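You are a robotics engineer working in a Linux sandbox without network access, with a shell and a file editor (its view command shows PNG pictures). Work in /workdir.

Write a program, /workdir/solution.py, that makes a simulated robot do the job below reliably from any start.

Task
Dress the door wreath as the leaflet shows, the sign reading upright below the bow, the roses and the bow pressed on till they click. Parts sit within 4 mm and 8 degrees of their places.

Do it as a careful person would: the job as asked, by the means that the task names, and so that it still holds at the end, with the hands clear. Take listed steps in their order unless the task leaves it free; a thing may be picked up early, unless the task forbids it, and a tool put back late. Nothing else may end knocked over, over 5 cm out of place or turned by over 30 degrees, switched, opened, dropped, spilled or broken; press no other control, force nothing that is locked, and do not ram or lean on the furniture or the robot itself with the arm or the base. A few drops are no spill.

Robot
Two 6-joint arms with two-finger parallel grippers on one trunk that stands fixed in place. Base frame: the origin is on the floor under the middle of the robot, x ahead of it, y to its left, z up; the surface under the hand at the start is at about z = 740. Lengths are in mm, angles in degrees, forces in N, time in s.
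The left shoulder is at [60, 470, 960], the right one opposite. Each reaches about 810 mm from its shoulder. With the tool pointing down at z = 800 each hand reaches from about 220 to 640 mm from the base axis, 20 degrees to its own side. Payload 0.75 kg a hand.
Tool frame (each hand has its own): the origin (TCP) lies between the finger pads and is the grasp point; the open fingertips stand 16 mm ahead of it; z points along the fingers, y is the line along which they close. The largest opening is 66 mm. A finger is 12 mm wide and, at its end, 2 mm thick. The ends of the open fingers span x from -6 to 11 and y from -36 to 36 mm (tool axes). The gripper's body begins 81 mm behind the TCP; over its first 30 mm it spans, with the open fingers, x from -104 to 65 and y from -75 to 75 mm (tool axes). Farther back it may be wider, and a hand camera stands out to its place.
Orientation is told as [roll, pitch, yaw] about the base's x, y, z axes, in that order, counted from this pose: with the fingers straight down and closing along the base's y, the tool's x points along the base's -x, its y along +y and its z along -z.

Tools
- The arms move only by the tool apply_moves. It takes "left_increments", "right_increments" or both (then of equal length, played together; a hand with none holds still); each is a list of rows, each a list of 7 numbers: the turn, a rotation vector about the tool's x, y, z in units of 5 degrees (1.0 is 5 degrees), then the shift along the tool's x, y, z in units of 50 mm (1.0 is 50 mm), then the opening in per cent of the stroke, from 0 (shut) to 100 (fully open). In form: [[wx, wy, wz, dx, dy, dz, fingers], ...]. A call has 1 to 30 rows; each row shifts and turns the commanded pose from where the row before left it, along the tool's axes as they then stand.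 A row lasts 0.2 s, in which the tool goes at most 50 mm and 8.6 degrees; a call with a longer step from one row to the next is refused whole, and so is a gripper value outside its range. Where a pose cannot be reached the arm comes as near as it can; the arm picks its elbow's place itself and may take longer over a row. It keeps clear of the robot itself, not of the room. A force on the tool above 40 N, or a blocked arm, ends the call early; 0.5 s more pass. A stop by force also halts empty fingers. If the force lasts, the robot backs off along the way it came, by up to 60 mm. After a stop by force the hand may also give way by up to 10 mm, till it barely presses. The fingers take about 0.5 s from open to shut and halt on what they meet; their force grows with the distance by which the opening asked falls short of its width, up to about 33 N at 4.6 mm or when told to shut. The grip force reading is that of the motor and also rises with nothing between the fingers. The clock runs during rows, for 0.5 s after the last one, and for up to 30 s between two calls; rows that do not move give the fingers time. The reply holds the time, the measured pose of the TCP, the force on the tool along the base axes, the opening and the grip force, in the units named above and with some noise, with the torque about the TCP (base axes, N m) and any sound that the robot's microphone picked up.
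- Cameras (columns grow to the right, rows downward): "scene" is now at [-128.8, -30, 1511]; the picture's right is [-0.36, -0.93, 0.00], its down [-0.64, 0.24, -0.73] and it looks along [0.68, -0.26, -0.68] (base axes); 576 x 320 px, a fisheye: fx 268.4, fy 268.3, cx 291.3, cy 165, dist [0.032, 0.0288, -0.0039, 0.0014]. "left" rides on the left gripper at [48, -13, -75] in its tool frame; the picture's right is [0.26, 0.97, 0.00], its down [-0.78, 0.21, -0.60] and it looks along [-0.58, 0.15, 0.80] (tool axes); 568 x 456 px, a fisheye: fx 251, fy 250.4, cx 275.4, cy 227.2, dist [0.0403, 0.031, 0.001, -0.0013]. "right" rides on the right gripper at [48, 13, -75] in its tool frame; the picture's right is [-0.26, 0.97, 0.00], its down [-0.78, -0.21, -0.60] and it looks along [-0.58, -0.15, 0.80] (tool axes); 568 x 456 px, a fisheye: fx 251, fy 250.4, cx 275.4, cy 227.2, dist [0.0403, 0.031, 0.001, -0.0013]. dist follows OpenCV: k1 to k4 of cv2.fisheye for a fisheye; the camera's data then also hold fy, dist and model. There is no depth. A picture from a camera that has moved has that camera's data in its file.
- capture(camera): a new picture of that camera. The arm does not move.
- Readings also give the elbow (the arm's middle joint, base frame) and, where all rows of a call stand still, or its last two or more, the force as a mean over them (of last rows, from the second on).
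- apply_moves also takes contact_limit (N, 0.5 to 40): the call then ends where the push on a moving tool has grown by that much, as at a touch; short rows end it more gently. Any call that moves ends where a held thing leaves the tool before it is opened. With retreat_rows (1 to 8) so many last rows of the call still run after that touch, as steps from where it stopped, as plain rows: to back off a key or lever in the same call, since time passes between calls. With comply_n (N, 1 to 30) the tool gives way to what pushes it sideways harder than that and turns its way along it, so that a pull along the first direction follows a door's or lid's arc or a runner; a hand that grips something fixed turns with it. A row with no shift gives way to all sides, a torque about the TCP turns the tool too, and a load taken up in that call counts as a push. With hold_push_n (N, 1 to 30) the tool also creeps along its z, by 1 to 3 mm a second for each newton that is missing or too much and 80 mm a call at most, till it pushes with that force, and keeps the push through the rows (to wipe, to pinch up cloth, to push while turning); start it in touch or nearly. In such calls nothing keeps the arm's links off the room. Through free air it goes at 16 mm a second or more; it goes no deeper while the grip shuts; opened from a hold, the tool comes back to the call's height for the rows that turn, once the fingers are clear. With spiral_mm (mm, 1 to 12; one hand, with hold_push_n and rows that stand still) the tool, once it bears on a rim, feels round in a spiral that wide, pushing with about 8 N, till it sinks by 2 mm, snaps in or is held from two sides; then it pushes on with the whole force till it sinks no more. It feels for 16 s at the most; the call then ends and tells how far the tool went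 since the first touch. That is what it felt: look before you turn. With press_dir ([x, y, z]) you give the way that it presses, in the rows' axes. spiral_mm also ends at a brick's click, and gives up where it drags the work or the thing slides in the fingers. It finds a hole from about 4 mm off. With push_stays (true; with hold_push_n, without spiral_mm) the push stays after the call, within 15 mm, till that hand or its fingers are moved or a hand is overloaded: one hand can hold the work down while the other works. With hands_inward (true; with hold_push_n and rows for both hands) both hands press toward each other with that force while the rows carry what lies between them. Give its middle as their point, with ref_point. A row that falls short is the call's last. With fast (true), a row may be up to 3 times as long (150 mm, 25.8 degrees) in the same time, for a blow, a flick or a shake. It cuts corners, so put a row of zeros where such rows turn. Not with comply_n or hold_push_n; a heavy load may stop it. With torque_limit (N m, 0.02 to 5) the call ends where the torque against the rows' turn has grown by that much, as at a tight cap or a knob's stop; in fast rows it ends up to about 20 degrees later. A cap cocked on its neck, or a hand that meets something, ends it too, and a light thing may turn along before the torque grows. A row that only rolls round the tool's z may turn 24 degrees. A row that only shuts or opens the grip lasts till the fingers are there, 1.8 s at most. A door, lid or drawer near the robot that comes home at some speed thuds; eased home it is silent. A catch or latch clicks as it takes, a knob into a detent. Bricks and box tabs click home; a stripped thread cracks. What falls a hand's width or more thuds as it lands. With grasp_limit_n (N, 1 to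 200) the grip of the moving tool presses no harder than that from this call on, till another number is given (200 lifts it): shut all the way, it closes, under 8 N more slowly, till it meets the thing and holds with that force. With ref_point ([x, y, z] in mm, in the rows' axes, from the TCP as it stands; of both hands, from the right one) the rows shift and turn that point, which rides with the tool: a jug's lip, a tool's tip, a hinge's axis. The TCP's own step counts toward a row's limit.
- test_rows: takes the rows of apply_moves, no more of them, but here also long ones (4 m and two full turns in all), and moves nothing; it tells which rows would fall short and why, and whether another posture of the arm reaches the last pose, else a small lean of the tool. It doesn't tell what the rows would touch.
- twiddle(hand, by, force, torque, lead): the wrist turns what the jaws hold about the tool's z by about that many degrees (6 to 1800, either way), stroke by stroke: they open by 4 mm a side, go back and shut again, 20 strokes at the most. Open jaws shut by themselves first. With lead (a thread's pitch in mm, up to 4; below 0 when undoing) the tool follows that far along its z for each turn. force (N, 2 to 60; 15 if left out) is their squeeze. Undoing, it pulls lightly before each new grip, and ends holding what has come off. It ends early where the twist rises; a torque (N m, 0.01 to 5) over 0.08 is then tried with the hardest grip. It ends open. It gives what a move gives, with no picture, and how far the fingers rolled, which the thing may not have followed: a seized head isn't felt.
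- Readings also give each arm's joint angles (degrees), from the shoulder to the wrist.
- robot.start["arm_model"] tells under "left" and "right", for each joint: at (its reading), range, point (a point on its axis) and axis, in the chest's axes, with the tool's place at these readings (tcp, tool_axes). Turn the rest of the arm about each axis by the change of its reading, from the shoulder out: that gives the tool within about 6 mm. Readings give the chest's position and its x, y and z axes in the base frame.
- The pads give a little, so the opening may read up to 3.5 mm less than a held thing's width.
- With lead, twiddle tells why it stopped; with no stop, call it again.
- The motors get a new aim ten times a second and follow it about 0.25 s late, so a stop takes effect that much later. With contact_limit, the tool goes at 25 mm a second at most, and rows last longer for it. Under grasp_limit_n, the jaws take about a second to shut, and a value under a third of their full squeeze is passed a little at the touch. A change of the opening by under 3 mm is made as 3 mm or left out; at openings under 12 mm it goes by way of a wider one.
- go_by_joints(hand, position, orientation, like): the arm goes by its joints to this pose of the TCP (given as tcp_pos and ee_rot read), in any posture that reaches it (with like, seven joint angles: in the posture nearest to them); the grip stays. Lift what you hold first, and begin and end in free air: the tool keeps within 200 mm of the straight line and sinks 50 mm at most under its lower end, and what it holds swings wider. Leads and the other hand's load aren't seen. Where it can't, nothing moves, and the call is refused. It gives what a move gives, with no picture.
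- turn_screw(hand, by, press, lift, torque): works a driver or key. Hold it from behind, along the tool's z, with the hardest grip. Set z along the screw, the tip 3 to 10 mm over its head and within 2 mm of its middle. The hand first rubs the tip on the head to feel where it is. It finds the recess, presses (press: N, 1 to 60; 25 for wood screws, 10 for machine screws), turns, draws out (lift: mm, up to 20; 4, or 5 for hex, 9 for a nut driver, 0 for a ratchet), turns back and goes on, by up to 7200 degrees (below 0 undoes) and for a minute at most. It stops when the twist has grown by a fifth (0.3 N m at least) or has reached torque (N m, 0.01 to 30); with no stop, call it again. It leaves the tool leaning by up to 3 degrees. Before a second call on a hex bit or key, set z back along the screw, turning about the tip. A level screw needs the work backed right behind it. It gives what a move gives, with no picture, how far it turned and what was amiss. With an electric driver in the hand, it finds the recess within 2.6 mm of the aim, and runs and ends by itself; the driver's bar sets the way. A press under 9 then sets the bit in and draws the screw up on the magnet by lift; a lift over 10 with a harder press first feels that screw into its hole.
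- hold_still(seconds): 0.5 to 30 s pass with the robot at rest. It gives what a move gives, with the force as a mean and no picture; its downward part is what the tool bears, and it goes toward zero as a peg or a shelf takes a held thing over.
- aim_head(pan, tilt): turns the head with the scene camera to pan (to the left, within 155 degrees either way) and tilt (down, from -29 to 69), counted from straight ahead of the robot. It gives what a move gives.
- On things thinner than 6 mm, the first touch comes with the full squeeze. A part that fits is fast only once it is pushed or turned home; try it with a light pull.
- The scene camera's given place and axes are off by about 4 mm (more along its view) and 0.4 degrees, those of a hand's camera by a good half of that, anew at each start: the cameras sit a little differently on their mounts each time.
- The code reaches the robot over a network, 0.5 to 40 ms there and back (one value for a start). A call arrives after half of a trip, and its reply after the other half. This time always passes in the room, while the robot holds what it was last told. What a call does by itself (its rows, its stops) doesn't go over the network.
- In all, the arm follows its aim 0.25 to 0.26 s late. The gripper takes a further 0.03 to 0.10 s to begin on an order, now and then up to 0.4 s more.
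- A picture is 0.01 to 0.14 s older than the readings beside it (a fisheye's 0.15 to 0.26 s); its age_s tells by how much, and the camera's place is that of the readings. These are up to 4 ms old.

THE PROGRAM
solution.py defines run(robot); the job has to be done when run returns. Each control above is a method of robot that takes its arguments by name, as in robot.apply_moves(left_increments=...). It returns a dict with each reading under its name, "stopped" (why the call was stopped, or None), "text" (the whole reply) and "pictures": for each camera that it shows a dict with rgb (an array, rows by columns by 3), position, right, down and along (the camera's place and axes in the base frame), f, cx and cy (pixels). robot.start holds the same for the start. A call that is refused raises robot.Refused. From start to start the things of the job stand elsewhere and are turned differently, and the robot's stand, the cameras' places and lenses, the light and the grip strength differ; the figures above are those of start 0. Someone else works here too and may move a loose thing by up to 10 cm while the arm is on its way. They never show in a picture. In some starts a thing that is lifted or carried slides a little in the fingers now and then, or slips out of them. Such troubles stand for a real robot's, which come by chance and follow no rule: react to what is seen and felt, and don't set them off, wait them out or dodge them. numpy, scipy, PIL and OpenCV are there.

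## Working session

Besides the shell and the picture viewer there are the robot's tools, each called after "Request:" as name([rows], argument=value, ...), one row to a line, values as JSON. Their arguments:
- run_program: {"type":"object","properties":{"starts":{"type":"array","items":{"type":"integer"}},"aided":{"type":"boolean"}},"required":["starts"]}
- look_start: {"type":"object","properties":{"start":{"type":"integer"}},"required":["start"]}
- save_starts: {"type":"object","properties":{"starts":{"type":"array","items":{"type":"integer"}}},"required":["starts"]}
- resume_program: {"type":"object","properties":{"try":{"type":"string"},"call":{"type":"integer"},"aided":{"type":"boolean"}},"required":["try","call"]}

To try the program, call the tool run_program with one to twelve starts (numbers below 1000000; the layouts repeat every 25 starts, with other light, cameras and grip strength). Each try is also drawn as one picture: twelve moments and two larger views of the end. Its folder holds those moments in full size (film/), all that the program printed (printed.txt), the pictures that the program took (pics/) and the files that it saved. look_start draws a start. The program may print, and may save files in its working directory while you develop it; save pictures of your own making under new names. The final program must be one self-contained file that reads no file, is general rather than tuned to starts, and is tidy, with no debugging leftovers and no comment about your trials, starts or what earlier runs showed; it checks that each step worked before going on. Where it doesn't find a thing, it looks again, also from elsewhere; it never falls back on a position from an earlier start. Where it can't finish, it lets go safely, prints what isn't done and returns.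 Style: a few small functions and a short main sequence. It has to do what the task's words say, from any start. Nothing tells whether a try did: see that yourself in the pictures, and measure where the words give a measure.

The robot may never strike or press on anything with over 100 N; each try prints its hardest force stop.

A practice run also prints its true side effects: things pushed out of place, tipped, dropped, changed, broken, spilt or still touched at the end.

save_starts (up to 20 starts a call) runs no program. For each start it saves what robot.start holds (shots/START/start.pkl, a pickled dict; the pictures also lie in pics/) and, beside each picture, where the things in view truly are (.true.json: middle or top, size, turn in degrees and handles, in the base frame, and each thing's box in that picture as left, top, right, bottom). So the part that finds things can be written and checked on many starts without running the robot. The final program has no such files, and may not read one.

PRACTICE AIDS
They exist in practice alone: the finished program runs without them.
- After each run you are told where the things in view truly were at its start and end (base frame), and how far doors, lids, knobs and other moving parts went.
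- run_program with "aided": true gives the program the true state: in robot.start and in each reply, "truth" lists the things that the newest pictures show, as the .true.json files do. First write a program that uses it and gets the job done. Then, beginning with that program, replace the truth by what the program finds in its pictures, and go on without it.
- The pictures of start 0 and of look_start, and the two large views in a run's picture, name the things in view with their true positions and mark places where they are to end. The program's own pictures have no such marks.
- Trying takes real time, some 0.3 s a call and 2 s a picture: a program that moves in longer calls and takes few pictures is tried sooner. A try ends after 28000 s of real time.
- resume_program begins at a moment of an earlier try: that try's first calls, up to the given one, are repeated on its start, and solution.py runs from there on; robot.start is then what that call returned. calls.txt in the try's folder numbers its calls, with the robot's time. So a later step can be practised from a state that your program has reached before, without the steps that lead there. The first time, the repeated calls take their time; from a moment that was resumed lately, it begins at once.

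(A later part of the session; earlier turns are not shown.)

```bash
cd /workdir; ls; ls dev dev/src; wc -l dev/src/*.py; cat dev/e14.py
```

```text
__pycache__
dev
old
pics
runs
shots
solution.py
start0
tmp
dev:
aid.py
cal1.py
cal2.py
cal3.py
e1.py
e10.py
e11.py
e12.py
e13.py
e14.py
e2.py
e3.py
e4.py
e5.py
e6.py
e7.py
e8.py
e9.py
edge.py
fing.py
fing2.py
fr1.py
fr2.py
fr3.py
fr4.py
geo.py
head0.py
leaf.py
lib.py
mk.sh
mont.py
n.sh
plot.py
show.py
src
t1.py
t2.py
tries.py
truths.py
view.py

dev/src:
a_base.py
b_view.py
c_fit.py
d_kinds.py
e_ring.py
f_find.py
g_plan.py
h_bench.py
i_moves.py
j_main.py
x_log.py
  280 dev/src/a_base.py
  156 dev/src/b_view.py
   83 dev/src/c_fit.py
  129 dev/src/d_kinds.py
   99 dev/src/e_ring.py
   89 dev/src/f_find.py
  116 dev/src/g_plan.py
  167 dev/src/h_bench.py
  245 dev/src/i_moves.py
  126 dev/src/j_main.py
   65 dev/src/x_log.py
 1555 total
def main(robot):
    bench=KEEP['bench']=Bench(robot); get_bearings(bench); draw_ring(bench,np.array([330,0]))
    OUT=[]; kind=SIGN; pegs=(2,6); rng=np.random.default_rng(int(robot.start['left_tcp_pos'][0]*10))
    def truth(arm):
        robot.capture(camera=arm.name); t=[t for t in STATE['truth'] if 'sign' in t['name']]
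        return (t[0]['foot_top_z'],t[0]['tilt']) if t else None
    pose=find(bench,kind,pegs,0)
    for grasp in range(4):
      arm,_,_,like=carry(bench,kind,pose,[[(bench.seat(kind,pegs),0)]]); local=seat_on_ring(kind,pegs)@like
      methods=list(rng.permutation(['old','rock','seek','circle','rock2']))+['drop']
      for method in methods:
        for k in range(3):
            view=approach(bench,arm,local@inverse(arm.held)); steer(arm,lifted(bench.ring@local,30),2); bench.follow_ring([view,arm.look()])
            sight=turn('z',bearing((bench.ring@local-view.pose)[:3,3])); seat=shift(apply(sight,(*SEARCH[k],0)))@bench.ring@local
            steer(arm,lifted(seat,26)); lag=sink(arm,lifted(seat,11.5))
            if lag<5.5: break
            arm.line(lifted(arm.tool(),15),5,free=False)
        z=lambda: round((arm.tool()@arm.held-seat)[2,3],1); zs=[z()]; r0=STATE['ring'].copy()
        if method=='old':
            for angle in range(0,450,90):
                lag=sink(arm,shift(1.5*(angle>0)*heading(angle)-0.5*UP)@seat); zs.append(z())
                if lag<4.5: break
                sink(arm,shift(1.5*heading(angle+90)+14*UP)@seat)
        elif method in('rock','rock2'):
            a=1.5 if method=='rock' else 3
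            for angle in (a,-a,a,-a,0):
                sink(arm,lifted(seat,max(z()-6,-1))@turn('z',angle)); zs.append(z())
                if z()<3.5: break
        elif method=='seek':
            arm.seek(); zs.append(z())
            if z()>4: arm.seek(); zs.append(z())
        elif method=='circle':
            for rep in range(3):
                top=z()
                path=[shift(2.5*heading(45*i)+max(top-3-i*.5,-1)*UP)@seat@turn('z',1.2*np.sin(i*1.3))@inverse(arm.held) for i in range(9)]
                arm.follow([arm.solve(p) for p in path],5,free=False); zs.append(z())
                if z()<3.5: break
        else:
            sink(arm,lifted(seat,6)); zs.append(z()); release(arm,kind)
        OUT.append((method,zs,truth(arm),(STATE['ring']-r0)[:2,3].round().tolist())); say('EXP',*OUT[-1])
        if method!='drop': arm.line(lifted(arm.tool(),30-z()),5,free=False)
      bench.find_ring(arm); pose=bench.inspect(kind,bench.seat(kind,pegs),arm)
```

```bash
cd /workdir; cat dev/src/a_base.py dev/src/b_view.py dev/src/c_fit.py
```

```text
"""Dress the door wreath: find each part with the hand cameras and set it on its peg, in the leaflet's order."""
from contextlib import suppress
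from copy import copy
from dataclasses import dataclass
from itertools import chain, product

import cv2
import numpy as np
from scipy.optimize import least_squares
from scipy.spatial.transform import Rotation

TABLE, BOARD, DISC, PEG_TOP, SAFE = 740.0, 749.0, 775.0, 796.0, 895.0
UP = np.array([0.0, 0.0, 1.0])


class Trouble(Exception):
    """A step that did not work out."""


# ---------------------------------------------------------------- geometry
# Poses are 4x4 matrices in mm; most of these helpers also take stacks of them.

def turn(axis, degrees):
    """Pose that turns about the x, y or z axis."""
    c, s = np.cos(np.radians(degrees)), np.sin(np.radians(degrees))
    i, j = {"x": (1, 2), "y": (2, 0), "z": (0, 1)}[axis]
    pose = np.zeros(np.shape(c) + (4, 4)) + np.eye(4)
    pose[..., i, i], pose[..., i, j], pose[..., j, i], pose[..., j, j] = c, -s, s, c
    return pose


def shift(vector, rotvec=None):
    """Pose from a position and an optional rotation vector in degrees."""
    pose = np.zeros(np.shape(vector)[:-1] + (4, 4)) + np.eye(4)
    pose[..., :3, 3] = vector
    if rotvec is not None:
        pose[:3, :3] = cv2.Rodrigues(np.radians(np.asarray(rotvec, float)))[0]
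    return pose


def apply(pose, points):
    offset = pose[..., None, :3, 3] if pose.ndim > 2 and np.ndim(points) > 1 else pose[..., :3, 3]
    return np.asarray(points, float) @ np.swapaxes(pose[..., :3, :3], -1, -2) + offset


def inverse(pose):
    return np.linalg.inv(pose)


def rotvec(pose):
    return Rotation.from_matrix(pose[:3, :3]).as_rotvec(degrees=True)


def norm(vector):
    return np.sqrt(np.einsum("...i,...i", vector, vector))


def ramp(value, low, high):
    return np.clip((value - low) / (high - low), 0, 1)


def arccos(value):
    return np.degrees(np.arccos(np.clip(value, -1, 1)))


def wrap(degrees, period=360):
    return (degrees + period / 2) % period - period / 2


def bearing(vector):
    return np.degrees(np.arctan2(vector[..., 1], vector[..., 0]))


def heading(degrees):
    return turn("z", degrees)[..., :3, 0]


def leaning(position, azimuth, tilt):
    """Tool pose with the fingers leaning from straight down toward an azimuth."""
    return shift(position) @ turn("z", azimuth) @ turn("y", 180 - tilt)


def lathe(profile, sides=24):
    """Points of a solid of revolution given as (radius, height) pairs."""
    return np.concatenate([radius * heading(np.arange(sides) * 360 / sides) + height * UP for radius, height in profile])


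def box(xs, ys, zs):
    return np.array([(x, y, z) for x in xs for y in ys for z in zs], float)


# -------------------------------------------------------------------- arms

UPPER_ARM, KINK = np.hypot(60, 300), np.degrees(np.arctan2(60, 300))
LOW = np.array([-170, -100, 24, -170, 12, -172])
HIGH = np.array([170, 68, 170, 170, 122, 172])
SLACK = np.array([0.09, 0.82, 0.3, 0.05, 0.05, 0.05])  # degrees by which friction holds a joint back
DROOP = np.array([0.0, -0.7, 0.1, 0.0, -0.2, 0.0])  # degrees by which a joint is led against gravity
STIFFNESS = np.array([1, 4.5, 3.8, np.inf, 1.5, np.inf])  # N m per degree


class Arm:
    """One arm: kinematics with calibrated errors, and moves that make up for joint friction."""

    def __init__(self, robot, name):
        self.robot, self.name = robot, name
        self.side = 1 if name == "right" else -1
        self.shoulder = np.array([60.0, -470.0 * self.side, 960.0])
        self.errors, self.base = np.zeros(15), np.eye(4)
        self.way, self.opening, self.clicked = np.zeros(6), 100.0, False
        self.load, self.origin, self.glances = None, None, []  # the kind of part held, where it lay, the latest views of it
        self.grasped, self.held = None, None  # its pose in the tool's frame: when it was taken, and as it is seen now
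        self.read(robot.start)
        self.sent = self.forward(self.joints)
        self.mount = inverse(self.sent) @ camera_pose(robot.start["pictures"][name])

    def forward(self, q):
        pose = shift(self.shoulder) @ turn("z", self.side * q[0]) @ turn("y", q[1]) @ shift([60, 0, 300])
        pose = pose @ turn("y", q[2]) @ shift([0, 0, 300]) @ turn("z", self.side * q[3])
        return pose @ turn("y", q[4]) @ turn("z", self.side * q[5]) @ shift([0, 0, 200])

    def backward(self, pose):
        """Joint angles of a pose; the elbow comes out straight where it is too far away."""
        wrist = pose[..., :3, 3] - 200 * pose[..., :3, 2] - self.shoulder
        span, azimuth = np.minimum(norm(wrist), UPPER_ARM + 300), bearing(wrist)
        elbow = arccos((span ** 2 - UPPER_ARM ** 2 - 300 ** 2) / (600 * UPPER_ARM)) + KINK
        lift = arccos((span ** 2 + UPPER_ARM ** 2 - 300 ** 2) / (2 * span * UPPER_ARM))
        lean = arccos(wrist[..., 2] / norm(wrist)) - lift - KINK
        hand = turn("y", -lean - elbow) @ turn("z", -azimuth) @ pose
        roll, pitch, spin = bearing(hand[..., 2]), arccos(hand[..., 2, 2]), bearing(hand[..., 2, :2] * [-1, 1])
        return np.stack([self.side * azimuth, lean, elbow, self.side * roll, pitch, self.side * spin], -1)

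    def offsets(self, q, errors):
        """True minus read joint angles: encoder offsets and sag under gravity."""
        upper, fore, hand = (np.sin(np.radians(q[..., links].sum(-1) + kink))
                             for links, kink in (([1], KINK), ([1, 2], 0), ([1, 2, 4], 0)))
        sag = np.stack([upper + 0.6 * fore - 1.3, fore - 1, hand], -1) * errors[12:]
        return errors[:6] + sag @ np.eye(6)[[1, 2, 4]]

    def tool(self, q=None, errors=None):
        """True tool pose at read joint angles."""
        q, errors = self.joints if q is None else q, self.errors if errors is None else errors
        return self.base @ self.forward(q + self.offsets(q, errors))

    def eye(self, q, errors):
        """True pose of the hand camera at read joint angles."""
        return self.tool(q, errors) @ shift(errors[6:9]) @ self.mount @ shift([0, 0, 0], errors[9:12])

    def solve(self, pose):
        """Joint readings at which the tool truly has this pose."""
        q = self.backward(inverse(self.base) @ pose)
        return q - self.offsets(q, self.errors)

    def margin(self, pose):
        """Degrees left to the nearest joint limit, or as good as that to the trunk; below zero the pose is out of reach."""
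        q, (x, y, _) = self.solve(pose), np.moveaxis(apply(pose, (0, 0, -200)), -1, 0)
        return np.minimum(np.minimum(q - LOW, HIGH - q).min(-1), (x - 180 - 55 * ramp(abs(y), 250, 130)) / 4)

    def read(self, reply):
        roll, pitch, yaw = reply[self.name + "_ee_rot"]
        pose = shift(reply[self.name + "_tcp_pos"]) @ turn("z", yaw) @ turn("y", pitch) @ turn("x", roll) @ turn("y", 180)
        self.joints, self.width = self.backward(pose), reply[self.name + "_gripper_width"]
        self.clicked |= "snap" in reply["text"]

    def send(self, commands, pace=40.0, rest=0, **options):
        """Play commanded joint angles at no more than pace mm a row, then some rows at rest."""
        rows = []
        for command in commands:
            last = self.backward(self.sent)
            poses = [self.forward(q) for q in np.linspace(last, command, 5)]
            steps = [inverse(a) @ b for a, b in zip(poses, poses[1:])]
            length = 4 * max(max(norm(step[:3, 3]) / (pace if rows else 45), norm(rotvec(step)) / 7.5) for step in steps)
            for q in np.linspace(last, command, int(length) + 2)[1:]:
                step, self.sent = inverse(self.sent) @ self.forward(q), self.forward(q)
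                rows.append([*(rotvec(step) / 5).tolist(), *(step[:3, 3] / 50).tolist(), self.opening])
        rows += [[0, 0, 0, 0, 0, 0, self.opening]] * rest
        for first in range(0, len(rows), 30):
            try:
                reply = self.robot.apply_moves(**{self.name + "_increments": rows[first:first + 30]}, **options)
            except self.robot.Refused as refusal:
                reply = {**self.robot.hold_still(seconds=0.5), "stopped": str(refusal)}
            self.read(reply)
            if reply["stopped"] or "out of reach" in reply["text"]:
                self.sent, self.way = self.forward(self.joints + DROOP), np.zeros(6)
                raise Trouble(f"the {self.name} arm stopped short: {reply['stopped'] or 'out of reach'}")

    def follow(self, path, pace=40.0, free=True):
        """Go through joint angles, leading each joint by its friction."""
        path, commands = [self.joints, *path], []
        for here, there in zip(path, path[1:]):
            self.way = np.where(abs(there - here) > 0.04, np.sign(there - here), self.way)
            commands += [q + DROOP + SLACK * self.way for q in ([there] if commands else [here, there])]
        self.send(commands, pace)
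        if free:
            self.sent = self.forward(commands[-1] + 0.8 * (self.joints - path[-1]))

    def line(self, pose, pace=15.0, free=True):
        """Go to a pose on a straight line; free tells that nothing is touched on the way."""
        start = self.tool()
        step = inverse(start) @ pose
        count = int(max(norm(step[:3, 3]) / 15, norm(rotvec(step)) / 5)) + 1
        shares = np.arange(1, count + 1) / count
        self.follow([self.solve(start @ shift(step[:3, 3] * f, rotvec(step) * f)) for f in shares], pace, free)

    def settle(self, pose, point, within=0.8, height=2.0):
        """Correct until a point of the tool is where the pose puts it, within so much on the level and in height."""
        for count in range(8):
            miss = apply(self.tool(), point) - apply(pose, point)
            TRACE("settle", count, miss, only=norm(miss) > 5)
            if norm(miss / [within, within, height]) < 1:
                break
            if miss[2] > max(4.5, 13 - 3 * count):
                self.halt("something is in the way")
            self.follow([self.solve(pose)], 5)

    def halt(self, reason):
        """Stop leading the joints and give up the step."""
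        self.way = np.zeros(6)
        self.send([self.joints + DROOP])
        raise Trouble(f"the {self.name} arm stopped short: {reason}")

    def press(self, pose, force):
        """Lead the joints beyond a pose by what it takes to push straight down with a force."""
        q = self.solve(pose)
        levers = np.array([self.forward(q + step)[2, 3] - self.forward(q)[2, 3] for step in np.eye(6) * np.degrees(1e-3)])
        self.send([q + DROOP + SLACK * self.way - force * levers / STIFFNESS], rest=1)

    def seek(self):
        """Sink with a light push; on a peg's tip, feel round till the hole is found."""
        with suppress(Trouble):
            self.send([], rest=3, hold_push_n=5, spiral_mm=4, press_dir=(-self.tool()[2, :3]).tolist())
        self.sent, self.way = self.forward(self.joints + DROOP), np.zeros(6)

    def holds(self):
        return self.load is not None and self.width > self.load.width / 2

    def raised(self, pose, height=SAFE):
        """The pose at a height that clears the table, drawn in where the arm is too short for it."""
        pose = shift(UP * max(0, height - pose[2, 3])) @ pose
        inward = heading(bearing(self.shoulder - pose[:3, 3]))
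        while self.solve(pose)[2] < LOW[2] + 1:
            pose = shift(inward * 3) @ pose
        return pose

    def travel(self, pose):
        """Go to a pose by way of the free air above the table."""
        if self.tool()[2, 3] < SAFE - 10:
            self.line(self.raised(self.tool()), 25)
        path = np.linspace(self.joints, self.solve(self.raised(pose)), 9)[1:]
        self.follow([self.solve(self.raised(self.tool(q), SAFE - 10)) for q in path])
        if pose[2, 3] < SAFE:
            self.line(pose, 25)

    def home(self):
        azimuth = -12 * self.side
        pose = leaning(self.shoulder + 380 * heading(azimuth) + 20 * UP, azimuth, 0)
        if norm(self.tool()[:3, 3] - pose[:3, 3]) > 20:
            self.travel(pose)

    def fingers(self, width, **options):
        self.opening = float(np.clip(width / 0.66, 0, 100))
        self.send([], rest=1, **options)
        self.send([], rest=2, **options)

    def look(self):
        """A picture from the hand's camera; it also tells how a load now lies in the fingers."""
        self.send([], rest=1)
        picture = self.robot.capture(camera=self.name)["pictures"][self.name]
        view = View(picture, self)
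        if self.load:
            if not self.holds():
                raise Trouble(f"the {self.load.name} has slipped out of the fingers")
            glance = View(picture, self, tips=4)
            glance.pose = inverse(glance.tool) @ glance.pose
            self.glances = self.glances[-2:] + [glance]
            self.held = in_hand(self.glances, self.load, self.grasped)
            view.hide(view.tool @ self.held, self.load.solids, 4)
        return view


# ---------------------------------------------------------------- pictures

CELL = 3  # mm that a cell of an overhead image spans
FINGER = [[(x, y, z) for x, z, thick in corners for y in (0, thick)] for corners in (
    [(11, 16, 2.5), (-1, 16, 2.5), (24, -44, 20), (-11, -63, 24), (24, -63, 24)],
    [(24, -44, 20), (34, -54, 23), (34, -64, 23), (30, -81, 26), (-14, -81, 26), (-11, -63, 24)])]


def finger_solids(width, steps=7):
    """The fingers at an opening, as convex point sets in the tool frame."""
    blend = np.linspace(0, 1, steps)[:, None, None, None]
    solids = [(np.array(part) + [0, width / 2, 0]) * [1, side, 1] for part in FINGER for side in (-1, 1)]
    return [np.unique((solid[:, None] * blend + solid[None] * (1 - blend)).reshape(-1, 3), axis=0) for solid in solids]


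def camera_pose(picture):
    pose = shift(picture["position"])
    pose[:3, :3] = Rotation.from_matrix(np.transpose([picture["right"], picture["down"], picture["along"]])).as_matrix()
    return pose


def blur(image, sigma):
    return cv2.GaussianBlur(image.astype(np.float32), (0, 0), sigma)


def sample(image, pixels):
    return cv2.remap(image, np.array(pixels, np.float32, ndmin=3), None, cv2.INTER_LINEAR)


class View:
    """A picture with its lens, the place that it was taken from, and the pixels that nothing hides."""

    def __init__(self, picture, arm=None, tips=16):
        self.focus, self.centre = np.array([picture["f"], picture["fy"]]), np.array([picture["cx"], picture["cy"]])
        self.dist, self.pose = picture["dist"], camera_pose(picture)
        self.colour, self.layers = blur(picture["rgb"] / 255, 0.6), {}
        rows, columns = np.indices(self.colour.shape[:2])
        self.clear = (np.hypot(columns - self.centre[0], rows - self.centre[1]) < 1.12 * self.focus[0]).astype(np.float32)
        self.clear[:3], self.clear[-3:], self.clear[:, :3], self.clear[:, -3:] = 0, 0, 0, 0
        if arm:
            self.joints = arm.backward(self.pose @ inverse(arm.mount))
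            self.tool, self.pose = arm.tool(self.joints), arm.eye(self.joints, arm.errors)
            self.hide(self.tool, [solid[solid[:, 2] <= tips + 0.1] for solid in finger_solids(arm.width)], 6)

    def layer(self, feature):
        """The image that a feature function makes of the picture."""
        if feature not in self.layers:
            self.layers[feature] = feature(self.colour).astype(np.float32)
        return self.layers[feature]

    def hide(self, pose, solids, margin):
        """Leave the pixels of convex solids out of what is measured."""
        for solid in solids:
            hull = cv2.convexHull(np.clip(self.project(apply(pose, solid)), -2000, 2000).astype(np.int32))
            cv2.fillConvexPoly(self.clear, hull, 0)
            cv2.polylines(self.clear, [hull], True, 0, 2 * margin)

    def lens(self, local):
        """Pixels of points in the camera's frame."""
        radius = np.maximum(norm(local[..., :2]), 1e-9)
        angle = np.arctan2(radius, local[..., 2])
        bent = angle * np.polyval([*self.dist[::-1], 1], angle ** 2)
        return self.centre + self.focus * local[..., :2] * (bent / radius)[..., None]

    def project(self, points):
        return self.lens(apply(inverse(self.pose), points))


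def redness(colour):
    red, green, blue = cv2.split(colour)
    return ramp((red - np.maximum(green, blue)) / (red + 0.03), 0.4, 0.6)


def greenness(colour):
    red, green, blue = cv2.split(colour)
    return ramp((green - np.maximum(red, blue)) / (green + 0.06), 0.04, 0.14)


def goldness(colour):
    """Golden, or glaring as satin does."""
    red, green, blue = cv2.split(colour)
    return np.maximum(ramp((green - blue) / (green + 0.03), 0.3, 0.55) * (red > green), ramp(green, 0.75, 0.88))


def warmth(colour):
    red, green, blue = cv2.split(colour)
    return ramp((red - blue) / (red + 0.03), 0.1, 0.25) * (green > blue)


def greyness(colour):
    return 1 - ramp((colour.max(2) - colour.min(2)) / (colour.max(2) + 0.03), 0.1, 0.45)


def whiteness(colour):
    return colour.min(2) ** 2


def ink(colour):
    """Crimson, as the sign's lettering is."""
    red, green, blue = cv2.split(colour)
    return ramp((red - 2 * green + blue) / (red + 0.03), 0.05, 0.25)


def novelty(colour):
    """How much each pixel stands out from the smooth board or table around it."""
    root = np.sqrt(colour)
    return ramp(norm(root - cv2.medianBlur((root * 255).astype(np.uint8), 17) / 255), 0.02, 0.07)


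def petals(colour):
    """Grey and finely figured, as the white roses are."""
    figured = cv2.morphologyEx(novelty(colour).astype(np.float32), cv2.MORPH_CLOSE, np.ones((7, 7)))
    return figured * (0.4 + 0.6 * greyness(colour)) * (1 - redness(colour))


def ribbon(colour):
    """Golden and finely figured, as the bow is."""
    return (0.7 * goldness(colour) + 0.3 * warmth(colour)) * (0.3 + 0.7 * novelty(colour))


def grid(centre, half, step=CELL):
    """Places on the level of the centre."""
    x, y = np.meshgrid(*(np.arange(-h, h + step / 2, step) for h in np.broadcast_to(half, 2)), indexing="ij")
    return np.dstack([x, y, 0 * x]) + centre


def overhead(views, places, *features):
    """Each feature's mean at the places over the views that show them; near views count more."""
    total, weights = np.zeros((len(features),) + places.shape[:2]), 0.05
    for view in views:
        pixels = view.project(places)
        weight = sample(view.clear, pixels) * np.minimum((350 / norm(places - view.pose[:3, 3])) ** 3, 1)
        total, weights = total + [weight * sample(view.layer(feature), pixels) for feature in features], weights + weight
    return total / weights


def mean_over(image, kernel):
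    return cv2.filter2D(image, -1, kernel / kernel.sum(), borderType=cv2.BORDER_CONSTANT)


def around(image, outer, inner=0):
    """Mean of an overhead image over a disc or a ring around each cell."""
    radius = norm(grid([0, 0, 0], outer // CELL * CELL))
    return mean_over(image, (radius <= outer) & (radius >= inner))


def oblong(image, half, yaw):
    """Mean of an overhead image over a turned rectangle around each cell."""
    places = apply(turn("z", -yaw), grid([0, 0, 0], norm(half) // CELL * CELL))
    return mean_over(image, (abs(places[..., :2]) <= half).all(2))


def peak(places, score):
    return places.reshape(-1, 3)[score.argmax()], score.max()


# ----------------------------------------------------------- outline fitting

ROUGH = 0.03


def outline(project, solids, spacing=3.0):
    """Points on the outline of a union of convex solids, their outward normals in the picture, and their solids."""
    hulls = []
    for solid, pixels in zip(solids, np.split(project(np.concatenate(solids)), np.cumsum([len(s) for s in solids]))):
        order = cv2.convexHull(pixels.astype(np.float32), returnPoints=False)[:, 0]
        order = np.append(order, order[0])
        sides = np.diff(pixels[order], axis=0)
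        lengths = norm(sides) + 1e-9
        along, outward = np.append(0, np.cumsum(lengths)), sides[:, ::-1] * [1, -1] / lengths[:, None]
        stops = np.arange(0, along[-1], spacing)
        side = np.searchsorted(along, stops, "right") - 1
        share = ((stops - along[side]) / lengths[side])[:, None]
        hulls.append((solid[order[side]] * (1 - share) + solid[order[side + 1]] * share, outward[side],
                      pixels[order[side]] + sides[side] * share, outward, (pixels[order[:-1]] * outward).sum(1)))
    points, normals, pixels = (np.concatenate([hull[k] for hull in hulls]) for k in range(3))
    free = np.all([((pixels + 1.5 * normals) @ outward.T - levels).max(1) > 0.5 for *_, outward, levels in hulls], 0)
    return points[free], normals[free], np.repeat(range(len(hulls)), [len(hull[0]) for hull in hulls])[free]


def edges(view, features, pixels, normals, reach):
    """How far along each normal the thing seems to end, and how sure that is.

    Its edge is a change of colour with calm beyond it, or one at which the thing's feature falls."""
    steps = np.arange(-reach - 3, reach + 8)
    lines = pixels[:, None] + normals[:, None] * steps[:, None]
    colour = sample(view.layer(np.sqrt), lines)
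    inside = sum(sample(view.layer(feature), lines) * (features == feature)[:, None] for feature in set(features))
    change, at = norm(colour[:, 2:] - colour[:, :-2]), np.arange(2 * reach + 1) + 2
    before, peak, after = (change[:, at + k] for k in (-1, 0, 1))
    beyond = np.mean([change[:, at + k] for k in (3, 4, 5, 6)], 0)
    fall = ramp(inside[:, at - 1] - inside[:, at + 3], -0.15, 0.35)
    sure = (peak >= before) * (peak > after) * (peak / (peak + 0.04 + 3 * beyond) + peak / (peak + 0.04) * fall) / 2 * ramp(fall, -0.1, 0.2)
    best = np.arange(len(pixels)), np.argmax(sure * np.exp(-0.5 * (steps[at + 1] / reach) ** 2), 1)
    between = 0.5 * (before - after)[best] / np.minimum((before - 2 * peak + after)[best], -1e-6)
    return best[1] - reach + np.clip(between, -0.5, 0.5), sure[best]


def fit(views, solids, feature, place, sigma, reaches, start=None):
    """Parameters that lay the solids' outline on the edges in the views, and how well it then lies.

    place(parameters, view) is the pose of the solids in the camera's frame; sigma is each parameter's spread.
    The outline of a thick solid is only roughly known, so it counts less, the more so from close by."""
    sigma, rough = np.array(sigma, float), ROUGH * np.array([np.ptp(solid, axis=0).min() for solid in solids])
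    x, features = 0 * sigma if start is None else start, np.broadcast_to(feature, len(solids))
    for reach in reaches:
        rows = [np.zeros((0, len(x) + len(views) + 3))]
        for view, bias in zip(views, 0.3 * np.eye(len(views))):
            pose = place(x, view)
            points, normals, owners = outline(lambda p: view.lens(apply(pose, p)), solids)
            pixels, *moved = view.lens(apply(np.array([pose] + [place(x + step, view) for step in np.diag(sigma) / 100]), points))
            slopes = 100 * ((moved - pixels) * normals).sum(2).T
            doubt = 3 * rough[owners] ** 2 * (view.focus[0] / norm(apply(pose, points))) ** 3
            found = np.c_[slopes, np.tile(bias, (len(pixels), 1)), np.transpose(edges(view, features[owners], pixels, normals, reach)), doubt]
            rows.append(found[sample(view.clear, pixels)[0] > 0.9])
        rows = np.concatenate(rows)
        slope, (miss, sure, doubt) = rows[:, :-3], rows[:, -3:].T
        pull, left = np.r_[-x / sigma, np.zeros(len(views))], miss
        for scale in (1, 0.5, 0.3, 0.3):
            trust = sure ** 2 / (0.5 + doubt / 2) / (1 + left ** 2 / ((scale * reach) ** 2 + doubt / 8))
            step = np.linalg.solve(slope.T @ (slope * trust[:, None]) + np.eye(len(pull)), slope.T @ (trust * miss) + pull)
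            left = miss - slope @ step
        x = x + step[:len(x)] * sigma
    return x, np.sum(sure * np.exp(-left ** 2 / (6 + doubt / 8))) / (len(left) + 15)


def refine(views, solids, feature, pose, sigma, reaches=(8, 5, 3, 3), frame=None):
    """The pose, shifted along and turned about the axes of a frame, that fits the views best, and how well."""
    frame = shift(pose[:3, 3]) if frame is None else frame
    eyes, local = {view: inverse(view.pose) @ frame for view in views}, inverse(frame) @ pose
    x, score = fit(views, solids, feature, lambda x, view: eyes[view] @ shift(x[:3], x[3:]) @ local, sigma, reaches)
    return frame @ shift(x[:3], x[3:]) @ local, score


def best(tries):
    """The try with the highest score, which is its last item."""
    return max(tries, key=lambda found: found[-1])
```

```bash
cd /workdir; cat dev/src/d_kinds.py dev/src/e_ring.py dev/src/f_find.py
```

```text
# ------------------------------------------------------------------- parts
# A part's frame lies at the foot of its hole, with x toward the top of the wreath.

PEGS = 100 * heading(45 * np.arange(8))
PEG_NAMES = ("top", "top left", "left", "bottom left", "bottom", "bottom right", "right", "top right")


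def peg_solids():
    return [lathe([(3.2, 0), (3.2, 10)], 12), lathe([(2.1, 10), (2.1, 17), (1.1, 20)], 12), lathe([(9.2, 0), (9.2, -1.2)])]


def rose_solids(wide, high):
    bloom = lathe([(9.3, 10), (18.3, 13.9), (23.5, 21.8), (26.2, 32), (25.4, 39), (14.9, 42.2)])
    return [bloom * [wide, wide, high], lathe([(6.5, 0), (6.5, 10)], 12)]


def rosette_solids():
    half = np.array([(7, 3, 2.4), (14, 9, 4.5), (22, 12.4, 6.3), (30, 12.3, 6.8), (38, 8.3, 5.6), (44.7, 0, 3.4)])
    return [apply(turn("z", 72 * k - 90), np.r_[half, half * [1, -1, 1]]) for k in range(5)] + [lathe([(8, 0), (8, 10)], 16)]


def bow_solids():
    angle = np.arange(12) * np.pi / 6
    out, up = np.sin(angle / 2), np.sin(angle)
    half = [np.concatenate([apply(turn("z", swing), np.c_[length * out, side * (5 + 3.5 * out), 18.3 + height * up])
                            for side in (-1, 1)]) for swing, length, height in ((73, 40.4, 7), (102.2, 34.6, 8.1))]
    half.append(np.array([(-5, 0, 18.6), (-4, 7, 18.6), (-37, 25, 9.7), (-44, 10, 10.3)]))
    return half + [solid * [1, -1, 1] for solid in half] + [lathe([(4, 17), (6.5, 22), (4, 28)], 8), lathe([(6.5, 0), (6.5, 14)], 12)]


def loop_solids():
    return [lathe([(7.8, 0), (7.8, 10.4)], 16), box((6, 26), (-3.6, 3.6), (0, 3)), lathe([(23.6, 0.2), (23.6, 2.2)], 32) + [47, 0, 0]]


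def wire_score(figured):
    return 2 * (around(figured, 25, 19) - around(figured, 14) - around(figured, 38, 30))


def plate_score(figured, grey, crimson):
    plate = figured + grey
    shape = np.max([oblong(plate, (21, 114), yaw) - oblong(plate, (39, 132), yaw) for yaw in range(0, 180, 6)], 0)
    return 2 * shape * ramp(around(crimson, 21), 0, 0.12)


def rests(*tilts):
    """Ways to lie: for each tilt, given as (degrees, toward, step of yaw, period of yaw), a stack of all its yaws."""
    return [turn("z", np.arange(0, period, step) + toward) @ turn("y", tilt) @ turn("z", -toward) for tilt, toward, step, period in tilts]


@dataclass(eq=False)
class Kind:
    """What the parts of one sort have in common."""
    name: str
    solids: list  # its shape, as convex point sets
    feature: callable  # what tells it from its background
    bulk: list  # (x, y, radius, top) of upright cylinders that hold it
    grip: float  # height at which the finger tips hold it
    width: float  # its width there
    seats: tuple = ()  # the pegs that each part goes on
    middle: tuple = (0, 0, 0)  # the point at which it is spotted
    radius: float = 0  # about how far it reaches from there
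    clues: tuple = ()  # features whose overhead images go into score
    score: callable = None
    rests: tuple = ()  # orientations in which it may lie
    period: int = 360  # degrees after which it looks the same
    spins: tuple = tuple(range(0, 360, 6))  # directions in which the hand may lean over it
    play: int = 0  # degrees by which closing fingers may straighten it
    clicks: bool = False

    @property
    def pinch(self):
        """Height at which the pads bear; a rose lies deeper between them than the flat parts do."""
        return self.grip + 13 * (self.width > 40)


ROSETTE = Kind("leaf rosette", rosette_solids(), greenness, [(0, 0, 42, 6), (0, 0, 8, 10)], grip=5.5, width=15,
               seats=((5,), (7,), (3,), (1,)), middle=(0, 0, 5), radius=42, clues=(greenness,),
               score=lambda green: around(green, 36), rests=rests((0, 0, 12, 72)), period=72)
SIGN = Kind("sign", [box((-20, 20), (-112, 112), (0.8, 4.5))], greyness, [(0, y, 23, 5) for y in range(-96, 97, 32)],
            grip=-3, width=39, seats=((2, 6),), middle=(0, 0, 4), radius=110, clues=(novelty, greyness, ink),
            score=plate_score, rests=rests((0, 0, 6, 180)), spins=(90, 270))
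LOOP = Kind("hanging loop", loop_solids(), novelty, [(0, 0, 8, 10), (47, 0, 25, 3)], grip=4.5, width=15,
            seats=((0,),), middle=(47, 0, 2), radius=30, clues=(novelty,), score=wire_score, rests=rests((0, 0, 15, 360)),
            spins=tuple(6 * round(22.5 * flat / 6) for flat in range(16)))
RED = Kind("red rose", rose_solids(1, 1), redness, [(0, 0, 27, 43)], grip=19, width=51,
           seats=((1,), (3,), (7,), (5,)), middle=(0, 0, 25), radius=27, clues=(redness,), score=lambda red: around(red, 21),
           rests=rests((0, 0, 1, 1), (56, 0, 30, 360)), period=6, clicks=True)
WHITE = Kind("white rose", rose_solids(0.87, 0.965), petals, [(0, 0, 24, 41)], grip=18, width=44,
             seats=((2,), (4,), (6,)), middle=(0, 0, 24), radius=24, clues=(petals,),
             score=lambda grey: around(grey, 19) - 0.5 * around(grey, 42, 32), rests=RED.rests, period=6, clicks=True)
BOW = Kind("bow", bow_solids(), goldness, [(-4, 0, 43, 27)], grip=19.5, width=14,
           seats=((0,),), middle=(-6, 0, 16), radius=42, clues=(ribbon,), score=lambda gold: 1.5 * around(gold, 27),
           rests=rests((0, 0, 20, 360), (46, 0, 20, 360), (30, 105, 20, 360), (30, -105, 20, 360)),
           spins=(90, 270), play=30, clicks=True)
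PEG = Kind("peg", peg_solids(), whiteness, [], grip=12.5, width=4.5)
LEAF = Kind("leaf", [], None, [], grip=1, width=24, spins=(0, 180))
WIRE = Kind("wire", [], None, [], grip=-4, width=3, spins=(90, 270))
LEAFLET_ORDER = (ROSETTE, SIGN, LOOP, RED, WHITE, BOW)


def seat_on_ring(kind, pegs):
    return shift(PEGS[list(pegs)].mean(0) + 11.5 * kind.clicks * UP)


def handles(kind, pose):
    """(kind, upright pose) of the places by which a part on its peg can be turned."""
    if kind is ROSETTE:
        return [(LEAF, levelled(pose @ turn("z", angle - 90) @ shift([30, 0, 0]))) for angle in range(0, 360, 72)]
    if kind is LOOP:
        return [(WIRE, levelled(pose @ shift([47, 0, 1]) @ turn("z", angle) @ shift([22.5, 0, 0]))) for angle in range(-90, 91, 15)]
    return [(kind, levelled(pose))]


def middle_of(kind, pose):
    return apply(pose, kind.middle)


def cylinders(parts):
    """(x, y, radius, top) of upright cylinders that hold these (kind, pose)."""
    rows = [[*apply(pose, (x, y, top / 2))[:2], radius, apply(pose, lathe([(0, top), (radius, top / 2)]) + [x, y, 0])[:, 2].max()]
            for kind, pose in parts for x, y, radius, top in kind.bulk]
    return np.reshape(rows, (-1, 4))


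def gaps(places, obstacles):
    """Level distance from each place to the nearest cylinder."""
    return (norm(places[..., None, :2] - obstacles[:, :2]) - obstacles[:, 2]).min(-1, initial=np.inf)


# -------------------------------------------------------------------- ring

ERROR_SIGMA = [1.5, 1, 1, 3, 2, 3, 2, 2, 2, 0.3, 0.3, 0.3, 0.3, 0.3, 0.3]


def ring_centre(views, near, half):
    """Middle of the best ring of leaves on the table, and how much of it shows."""
    places = grid([*near[:2], 770], half)
    green, = overhead(views, places, greenness)
    score = around(green, 122, 78) - 0.5 * around(green, 55)
    return peak(places + (DISC - 770) * UP, score)


def spot_pegs(view, near):
    """Bearings and pixels of the white peg discs, found without trusting the camera's pose."""
    centre = ring_centre([view], near, 190)[0] + UP
    places = grid(centre, 150, 1.5)
    white, clear = (sample(image, view.project(places)) for image in (view.colour.min(2), view.clear))
    spots = (blur(white, 3) - blur(white, 9)) * (blur(clear, 4) > 0.97) * (abs(norm(places - centre) - 100) < 18)
    peaks = places[(spots == cv2.dilate(spots, np.ones((21, 21)))) & (spots > 0.45 * spots.max())]
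    angles = bearing(peaks - centre)
    regular = abs(wrap(angles - peg_phase(angles), 45)) < 9
    return angles[regular], view.project(peaks[regular])


def peg_phase(angles):
    return np.degrees(np.angle(np.exp(8j * np.radians(angles)).sum())) / 8


def calibrate(arm, views, near):
    """The arm's errors and the bare ring's pose that agree best with the views, and each view's agreement."""
    spots = [spot_pegs(view, near) for view in views]
    yaw = peg_phase(np.concatenate([angles for angles, _ in spots]))
    sigma, solids = np.r_[6, 6, 10, ERROR_SIGMA], [solid + peg for peg in PEGS for solid in peg_solids()]

    def ring(x):
        return shift(near + [x[0], x[1], 0]) @ turn("z", yaw + x[2])

    def place(x, view):
        return inverse(arm.eye(view.joints, x[3:])) @ ring(x)

    def cost(x):
        misses = [view.lens(apply(place(x, view), PEGS[np.rint((angles - yaw) / 45).astype(int) % 8] + UP)) - pixels
                  for view, (angles, pixels) in zip(views, spots)]
        return np.r_[np.concatenate(misses).ravel() / 2, x / sigma]

    x = least_squares(cost, least_squares(cost, 0 * sigma, loss="soft_l1").x, loss="cauchy").x
    x, _ = fit(views, solids, whiteness, place, sigma, (4, 3, 2, 2), x)
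    return x[3:], ring(x), [fit([view], solids, whiteness, lambda _, v: place(x, v), [1], [2])[1] for view in views]


def viewpoint(arm, target, azimuth, tilt, distance, sight=(-0.33, 0.1, 0.94), lowest=855):
    """A reachable tool pose from which the hand camera sees a target along a line of sight, or None."""
    pose = leaning([0, 0, 0], azimuth, tilt)
    ray = pose[:3, :3] @ (np.array(sight) * [1, -arm.side, 1])
    poses = shift(target - np.outer(distance + np.arange(0, 250, 10), ray) - pose[:3, :3] @ arm.mount[:3, 3]) @ pose
    return next(iter(poses[(poses[:, 2, 3] >= lowest) & (arm.margin(poses) > 0)]), None)


def ring_views(arm, centre):
    """Pictures of the ring from postures that differ enough to tell the joints' errors apart."""
    views, toward = [], bearing(centre - arm.shoulder)
    for swing, tilt, spin, aside, distance in [(0, 10, 0, 0, 300), (-45, 20, -10, -40, 220), (-35, 35, 25, 30, 180),
                                               (0, 35, -30, 0, 170), (35, 35, -20, -30, 180), (45, 20, 10, 40, 220),
                                               (25, 5, 20, 0, 200), (-25, 5, -20, 0, 200), (0, 25, 0, 0, 150)]:
        for short in range(0, 200, 30):
            target = centre + aside * heading(toward + 90) - short * heading(toward)
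            pose = viewpoint(arm, target, toward + swing, tilt, distance)
            if pose is not None and arm.margin(pose @ turn("z", spin)) > 0:
                arm.travel(pose @ turn("z", spin))
                views.append(arm.look())
                break
    return views


def views_of(arm, targets, distance, **sight):
    """A picture of each (target, swing, tilt); the hand swings less, or stays short of it, where it must."""
    views = []
    for target, swing, tilt in targets:
        toward = bearing(target - arm.shoulder)
        poses = (viewpoint(arm, target - short * heading(toward), toward + swing * share, tilt + 12 * (1 - share), distance, **sight)
                 for short in range(0, 200, 25) for share in (1, 0.6))
        pose = next((pose for pose in poses if pose is not None), None)
        if pose is not None:
            arm.travel(pose)
            views.append(arm.look())
    return views


def survey_views(arm, middle):
    """Pictures of the arm's half of the table, taken past the finger tips."""
    stops = [(-140, 420, 5), (110, 400, 15), (110, 220, 15), (-140, 230, 5), (-120, 30, 10), (80, 30, 20)]
    return views_of(arm, [(middle + [x, -arm.side * y, 0], 0, tilt) for x, y, tilt in stops], 290, sight=(-0.12, 0, 1))


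def close_views(arm, target, distance=150):
    return views_of(arm, [(target, swing, tilt) for swing, tilt in ((-40, 20), (40, 20), (0, 5))], distance)


# ----------------------------------------------------------- finding the parts

BOARD_HALF = np.array([180, 400])
SURE, LIKELY, FAINT = 0.42, 0.3, 0.25  # scores of a fit or a sighting


def tilt_of(pose):
    return arccos(pose[..., 2, 2])


def yaw_of(pose):
    return bearing(pose[..., :2, 0] + pose[..., 1::-1, 1] * [1, -1])


def levelled(pose, point=(0, 0, 0)):
    """The pose set upright about one of its points."""
    return shift(apply(pose, point)) @ turn("z", yaw_of(pose)) @ shift(-np.array(point))


def find_board(views, near):
    places = grid([*near[:2], BOARD], (330, 560))
    wood, = overhead(views, places, warmth)
    yaw, middle, _ = best((yaw, *peak(places, oblong(wood, BOARD_HALF, yaw) - 0.6 * oblong(wood, BOARD_HALF + 30, yaw)))
                          for yaw in range(-15, 16, 3))
    top = box(*np.outer(BOARD_HALF, (-1, 1)), (0,))
    return refine(views, [top], warmth, shift(middle) @ turn("z", yaw), [6, 6, 0.01, 0.01, 0.01, 2], (10, 6, 4))[0]


def fitted(kind, views, pose, reaches=(6, 4, 3, 3), spread=6):
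    """The pose of a part, refined from a guess, and how well it fits."""
    lean = 1 if kind.clicks and tilt_of(pose) < 10 else 5
    return refine(views, kind.solids, kind.feature, pose, [spread] * 3 + [lean, lean, 1.6 * spread], reaches,
                  shift(middle_of(kind, pose)))


def squeezed(kind, held, grasp):
    """A part's pose in the tool's frame once the pads have closed on it: midway between them and square to them."""
    pinch, along = apply(held, kind.pinch * UP), held[:3, :3] @ np.cross(UP, grasp[:3, 1])
    square = along * [1, 0, 1]
    return shift(pinch * [1, 0, 1], np.degrees(np.cross(along, square / norm(square)))) @ shift(-pinch) @ held


def in_hand(glances, kind, grasped):
    """The pose of a held part in the tool's frame. All glances come from one side, so it stays close to the grasp."""
    sigma = np.array([1.1, 0.7, 1.1, *((0.7, 2, 0.7) if kind is SIGN else (3, 0.8, 3))]) / np.sqrt(len(glances))
    pose, score = refine(glances, kind.solids, kind.feature, grasped, sigma, frame=shift(apply(grasped, kind.pinch * UP)))
    TRACE("in_hand", kind.name, round(score, 2), (pose - grasped)[:3, 3], rotvec(pose @ inverse(grasped)), draw=(glances[-1:], kind, pose))
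    return pose


def right_way_up(views, sign):
    """The sign's pose with the bulk of its lettering, the small letters, in its lower half."""
    writing, = overhead(views, apply(sign, grid([0, 0, 4.5], (14, 70), 1)), ink)
    return sign if writing[:10].mean() > writing[-10:].mean() else sign @ turn("z", 180)


def recognise(kind, views, near):
    """The pose of the part of this kind near a place, and how well it fits the close views."""
    levels = [grid(near + rise * UP, 2 * kind.radius + 30) for rise in (-9, -3, 3, 9, 17, 25)]
    middle, clue = best(peak(places, kind.score(*overhead(views, places, *kind.clues)) - ramp(norm(places - near), 20, 120))
                        for places in levels)
    tries = []
    for attitudes in kind.rests:
        rough = [fitted(kind, views, pose, (12, 8, 4)) for pose in shift(middle) @ attitudes @ shift(-np.array(kind.middle))]
        tries += [fitted(kind, views, shift(nudge) @ pose, (8, 5, 3, 3)) for pose, _ in sorted(rough, key=lambda found: -found[1])[:3]
                  for nudge in 7 * np.r_[np.eye(3), -np.eye(3), [[0, 0, 0]]]]
    pose, score = best((pose, score - 0.03 * (tilt_of(pose) > 25)) for pose, score in tries)
    if kind.clicks and tilt_of(pose) < (15 if kind is BOW else 30):
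        pose, score = fitted(kind, views, levelled(pose, kind.middle))
    return right_way_up(views, pose) if kind is SIGN else pose, min(score, clue)


def spot(views, region, weight, missing, known):
    """(kind, rough pose, score) of what looks like the missing parts; the places of other parts count less."""
    sightings, known = [], list(known)
    for kind in filter(missing.get, (RED, ROSETTE, SIGN, BOW, WHITE, LOOP)):
        places = region + (kind.middle[2] - 2 + 10 * (kind is SIGN)) * UP
        score = weight(kind, places) * kind.score(*overhead(views, places, *kind.clues))
        for other, pose in known:
            taken = gaps(places, cylinders([(other, pose)])) < 15
            score = np.where(taken, 0 if other is kind else np.minimum(score, FAINT + 0.05 * score), score)
        for count in range(missing[kind] + 2):
            place, value = peak(places, score)
            score = score * (norm(places - place) > 1.5 * kind.radius)
            sightings.append((kind, shift(place - kind.middle), value if count < missing[kind] else min(value, SURE)))
        known += [(kind, pose) for other, pose, value in sightings if other is kind and value > SURE]
    return [sighting for sighting in sightings if sighting[2] > FAINT]
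```

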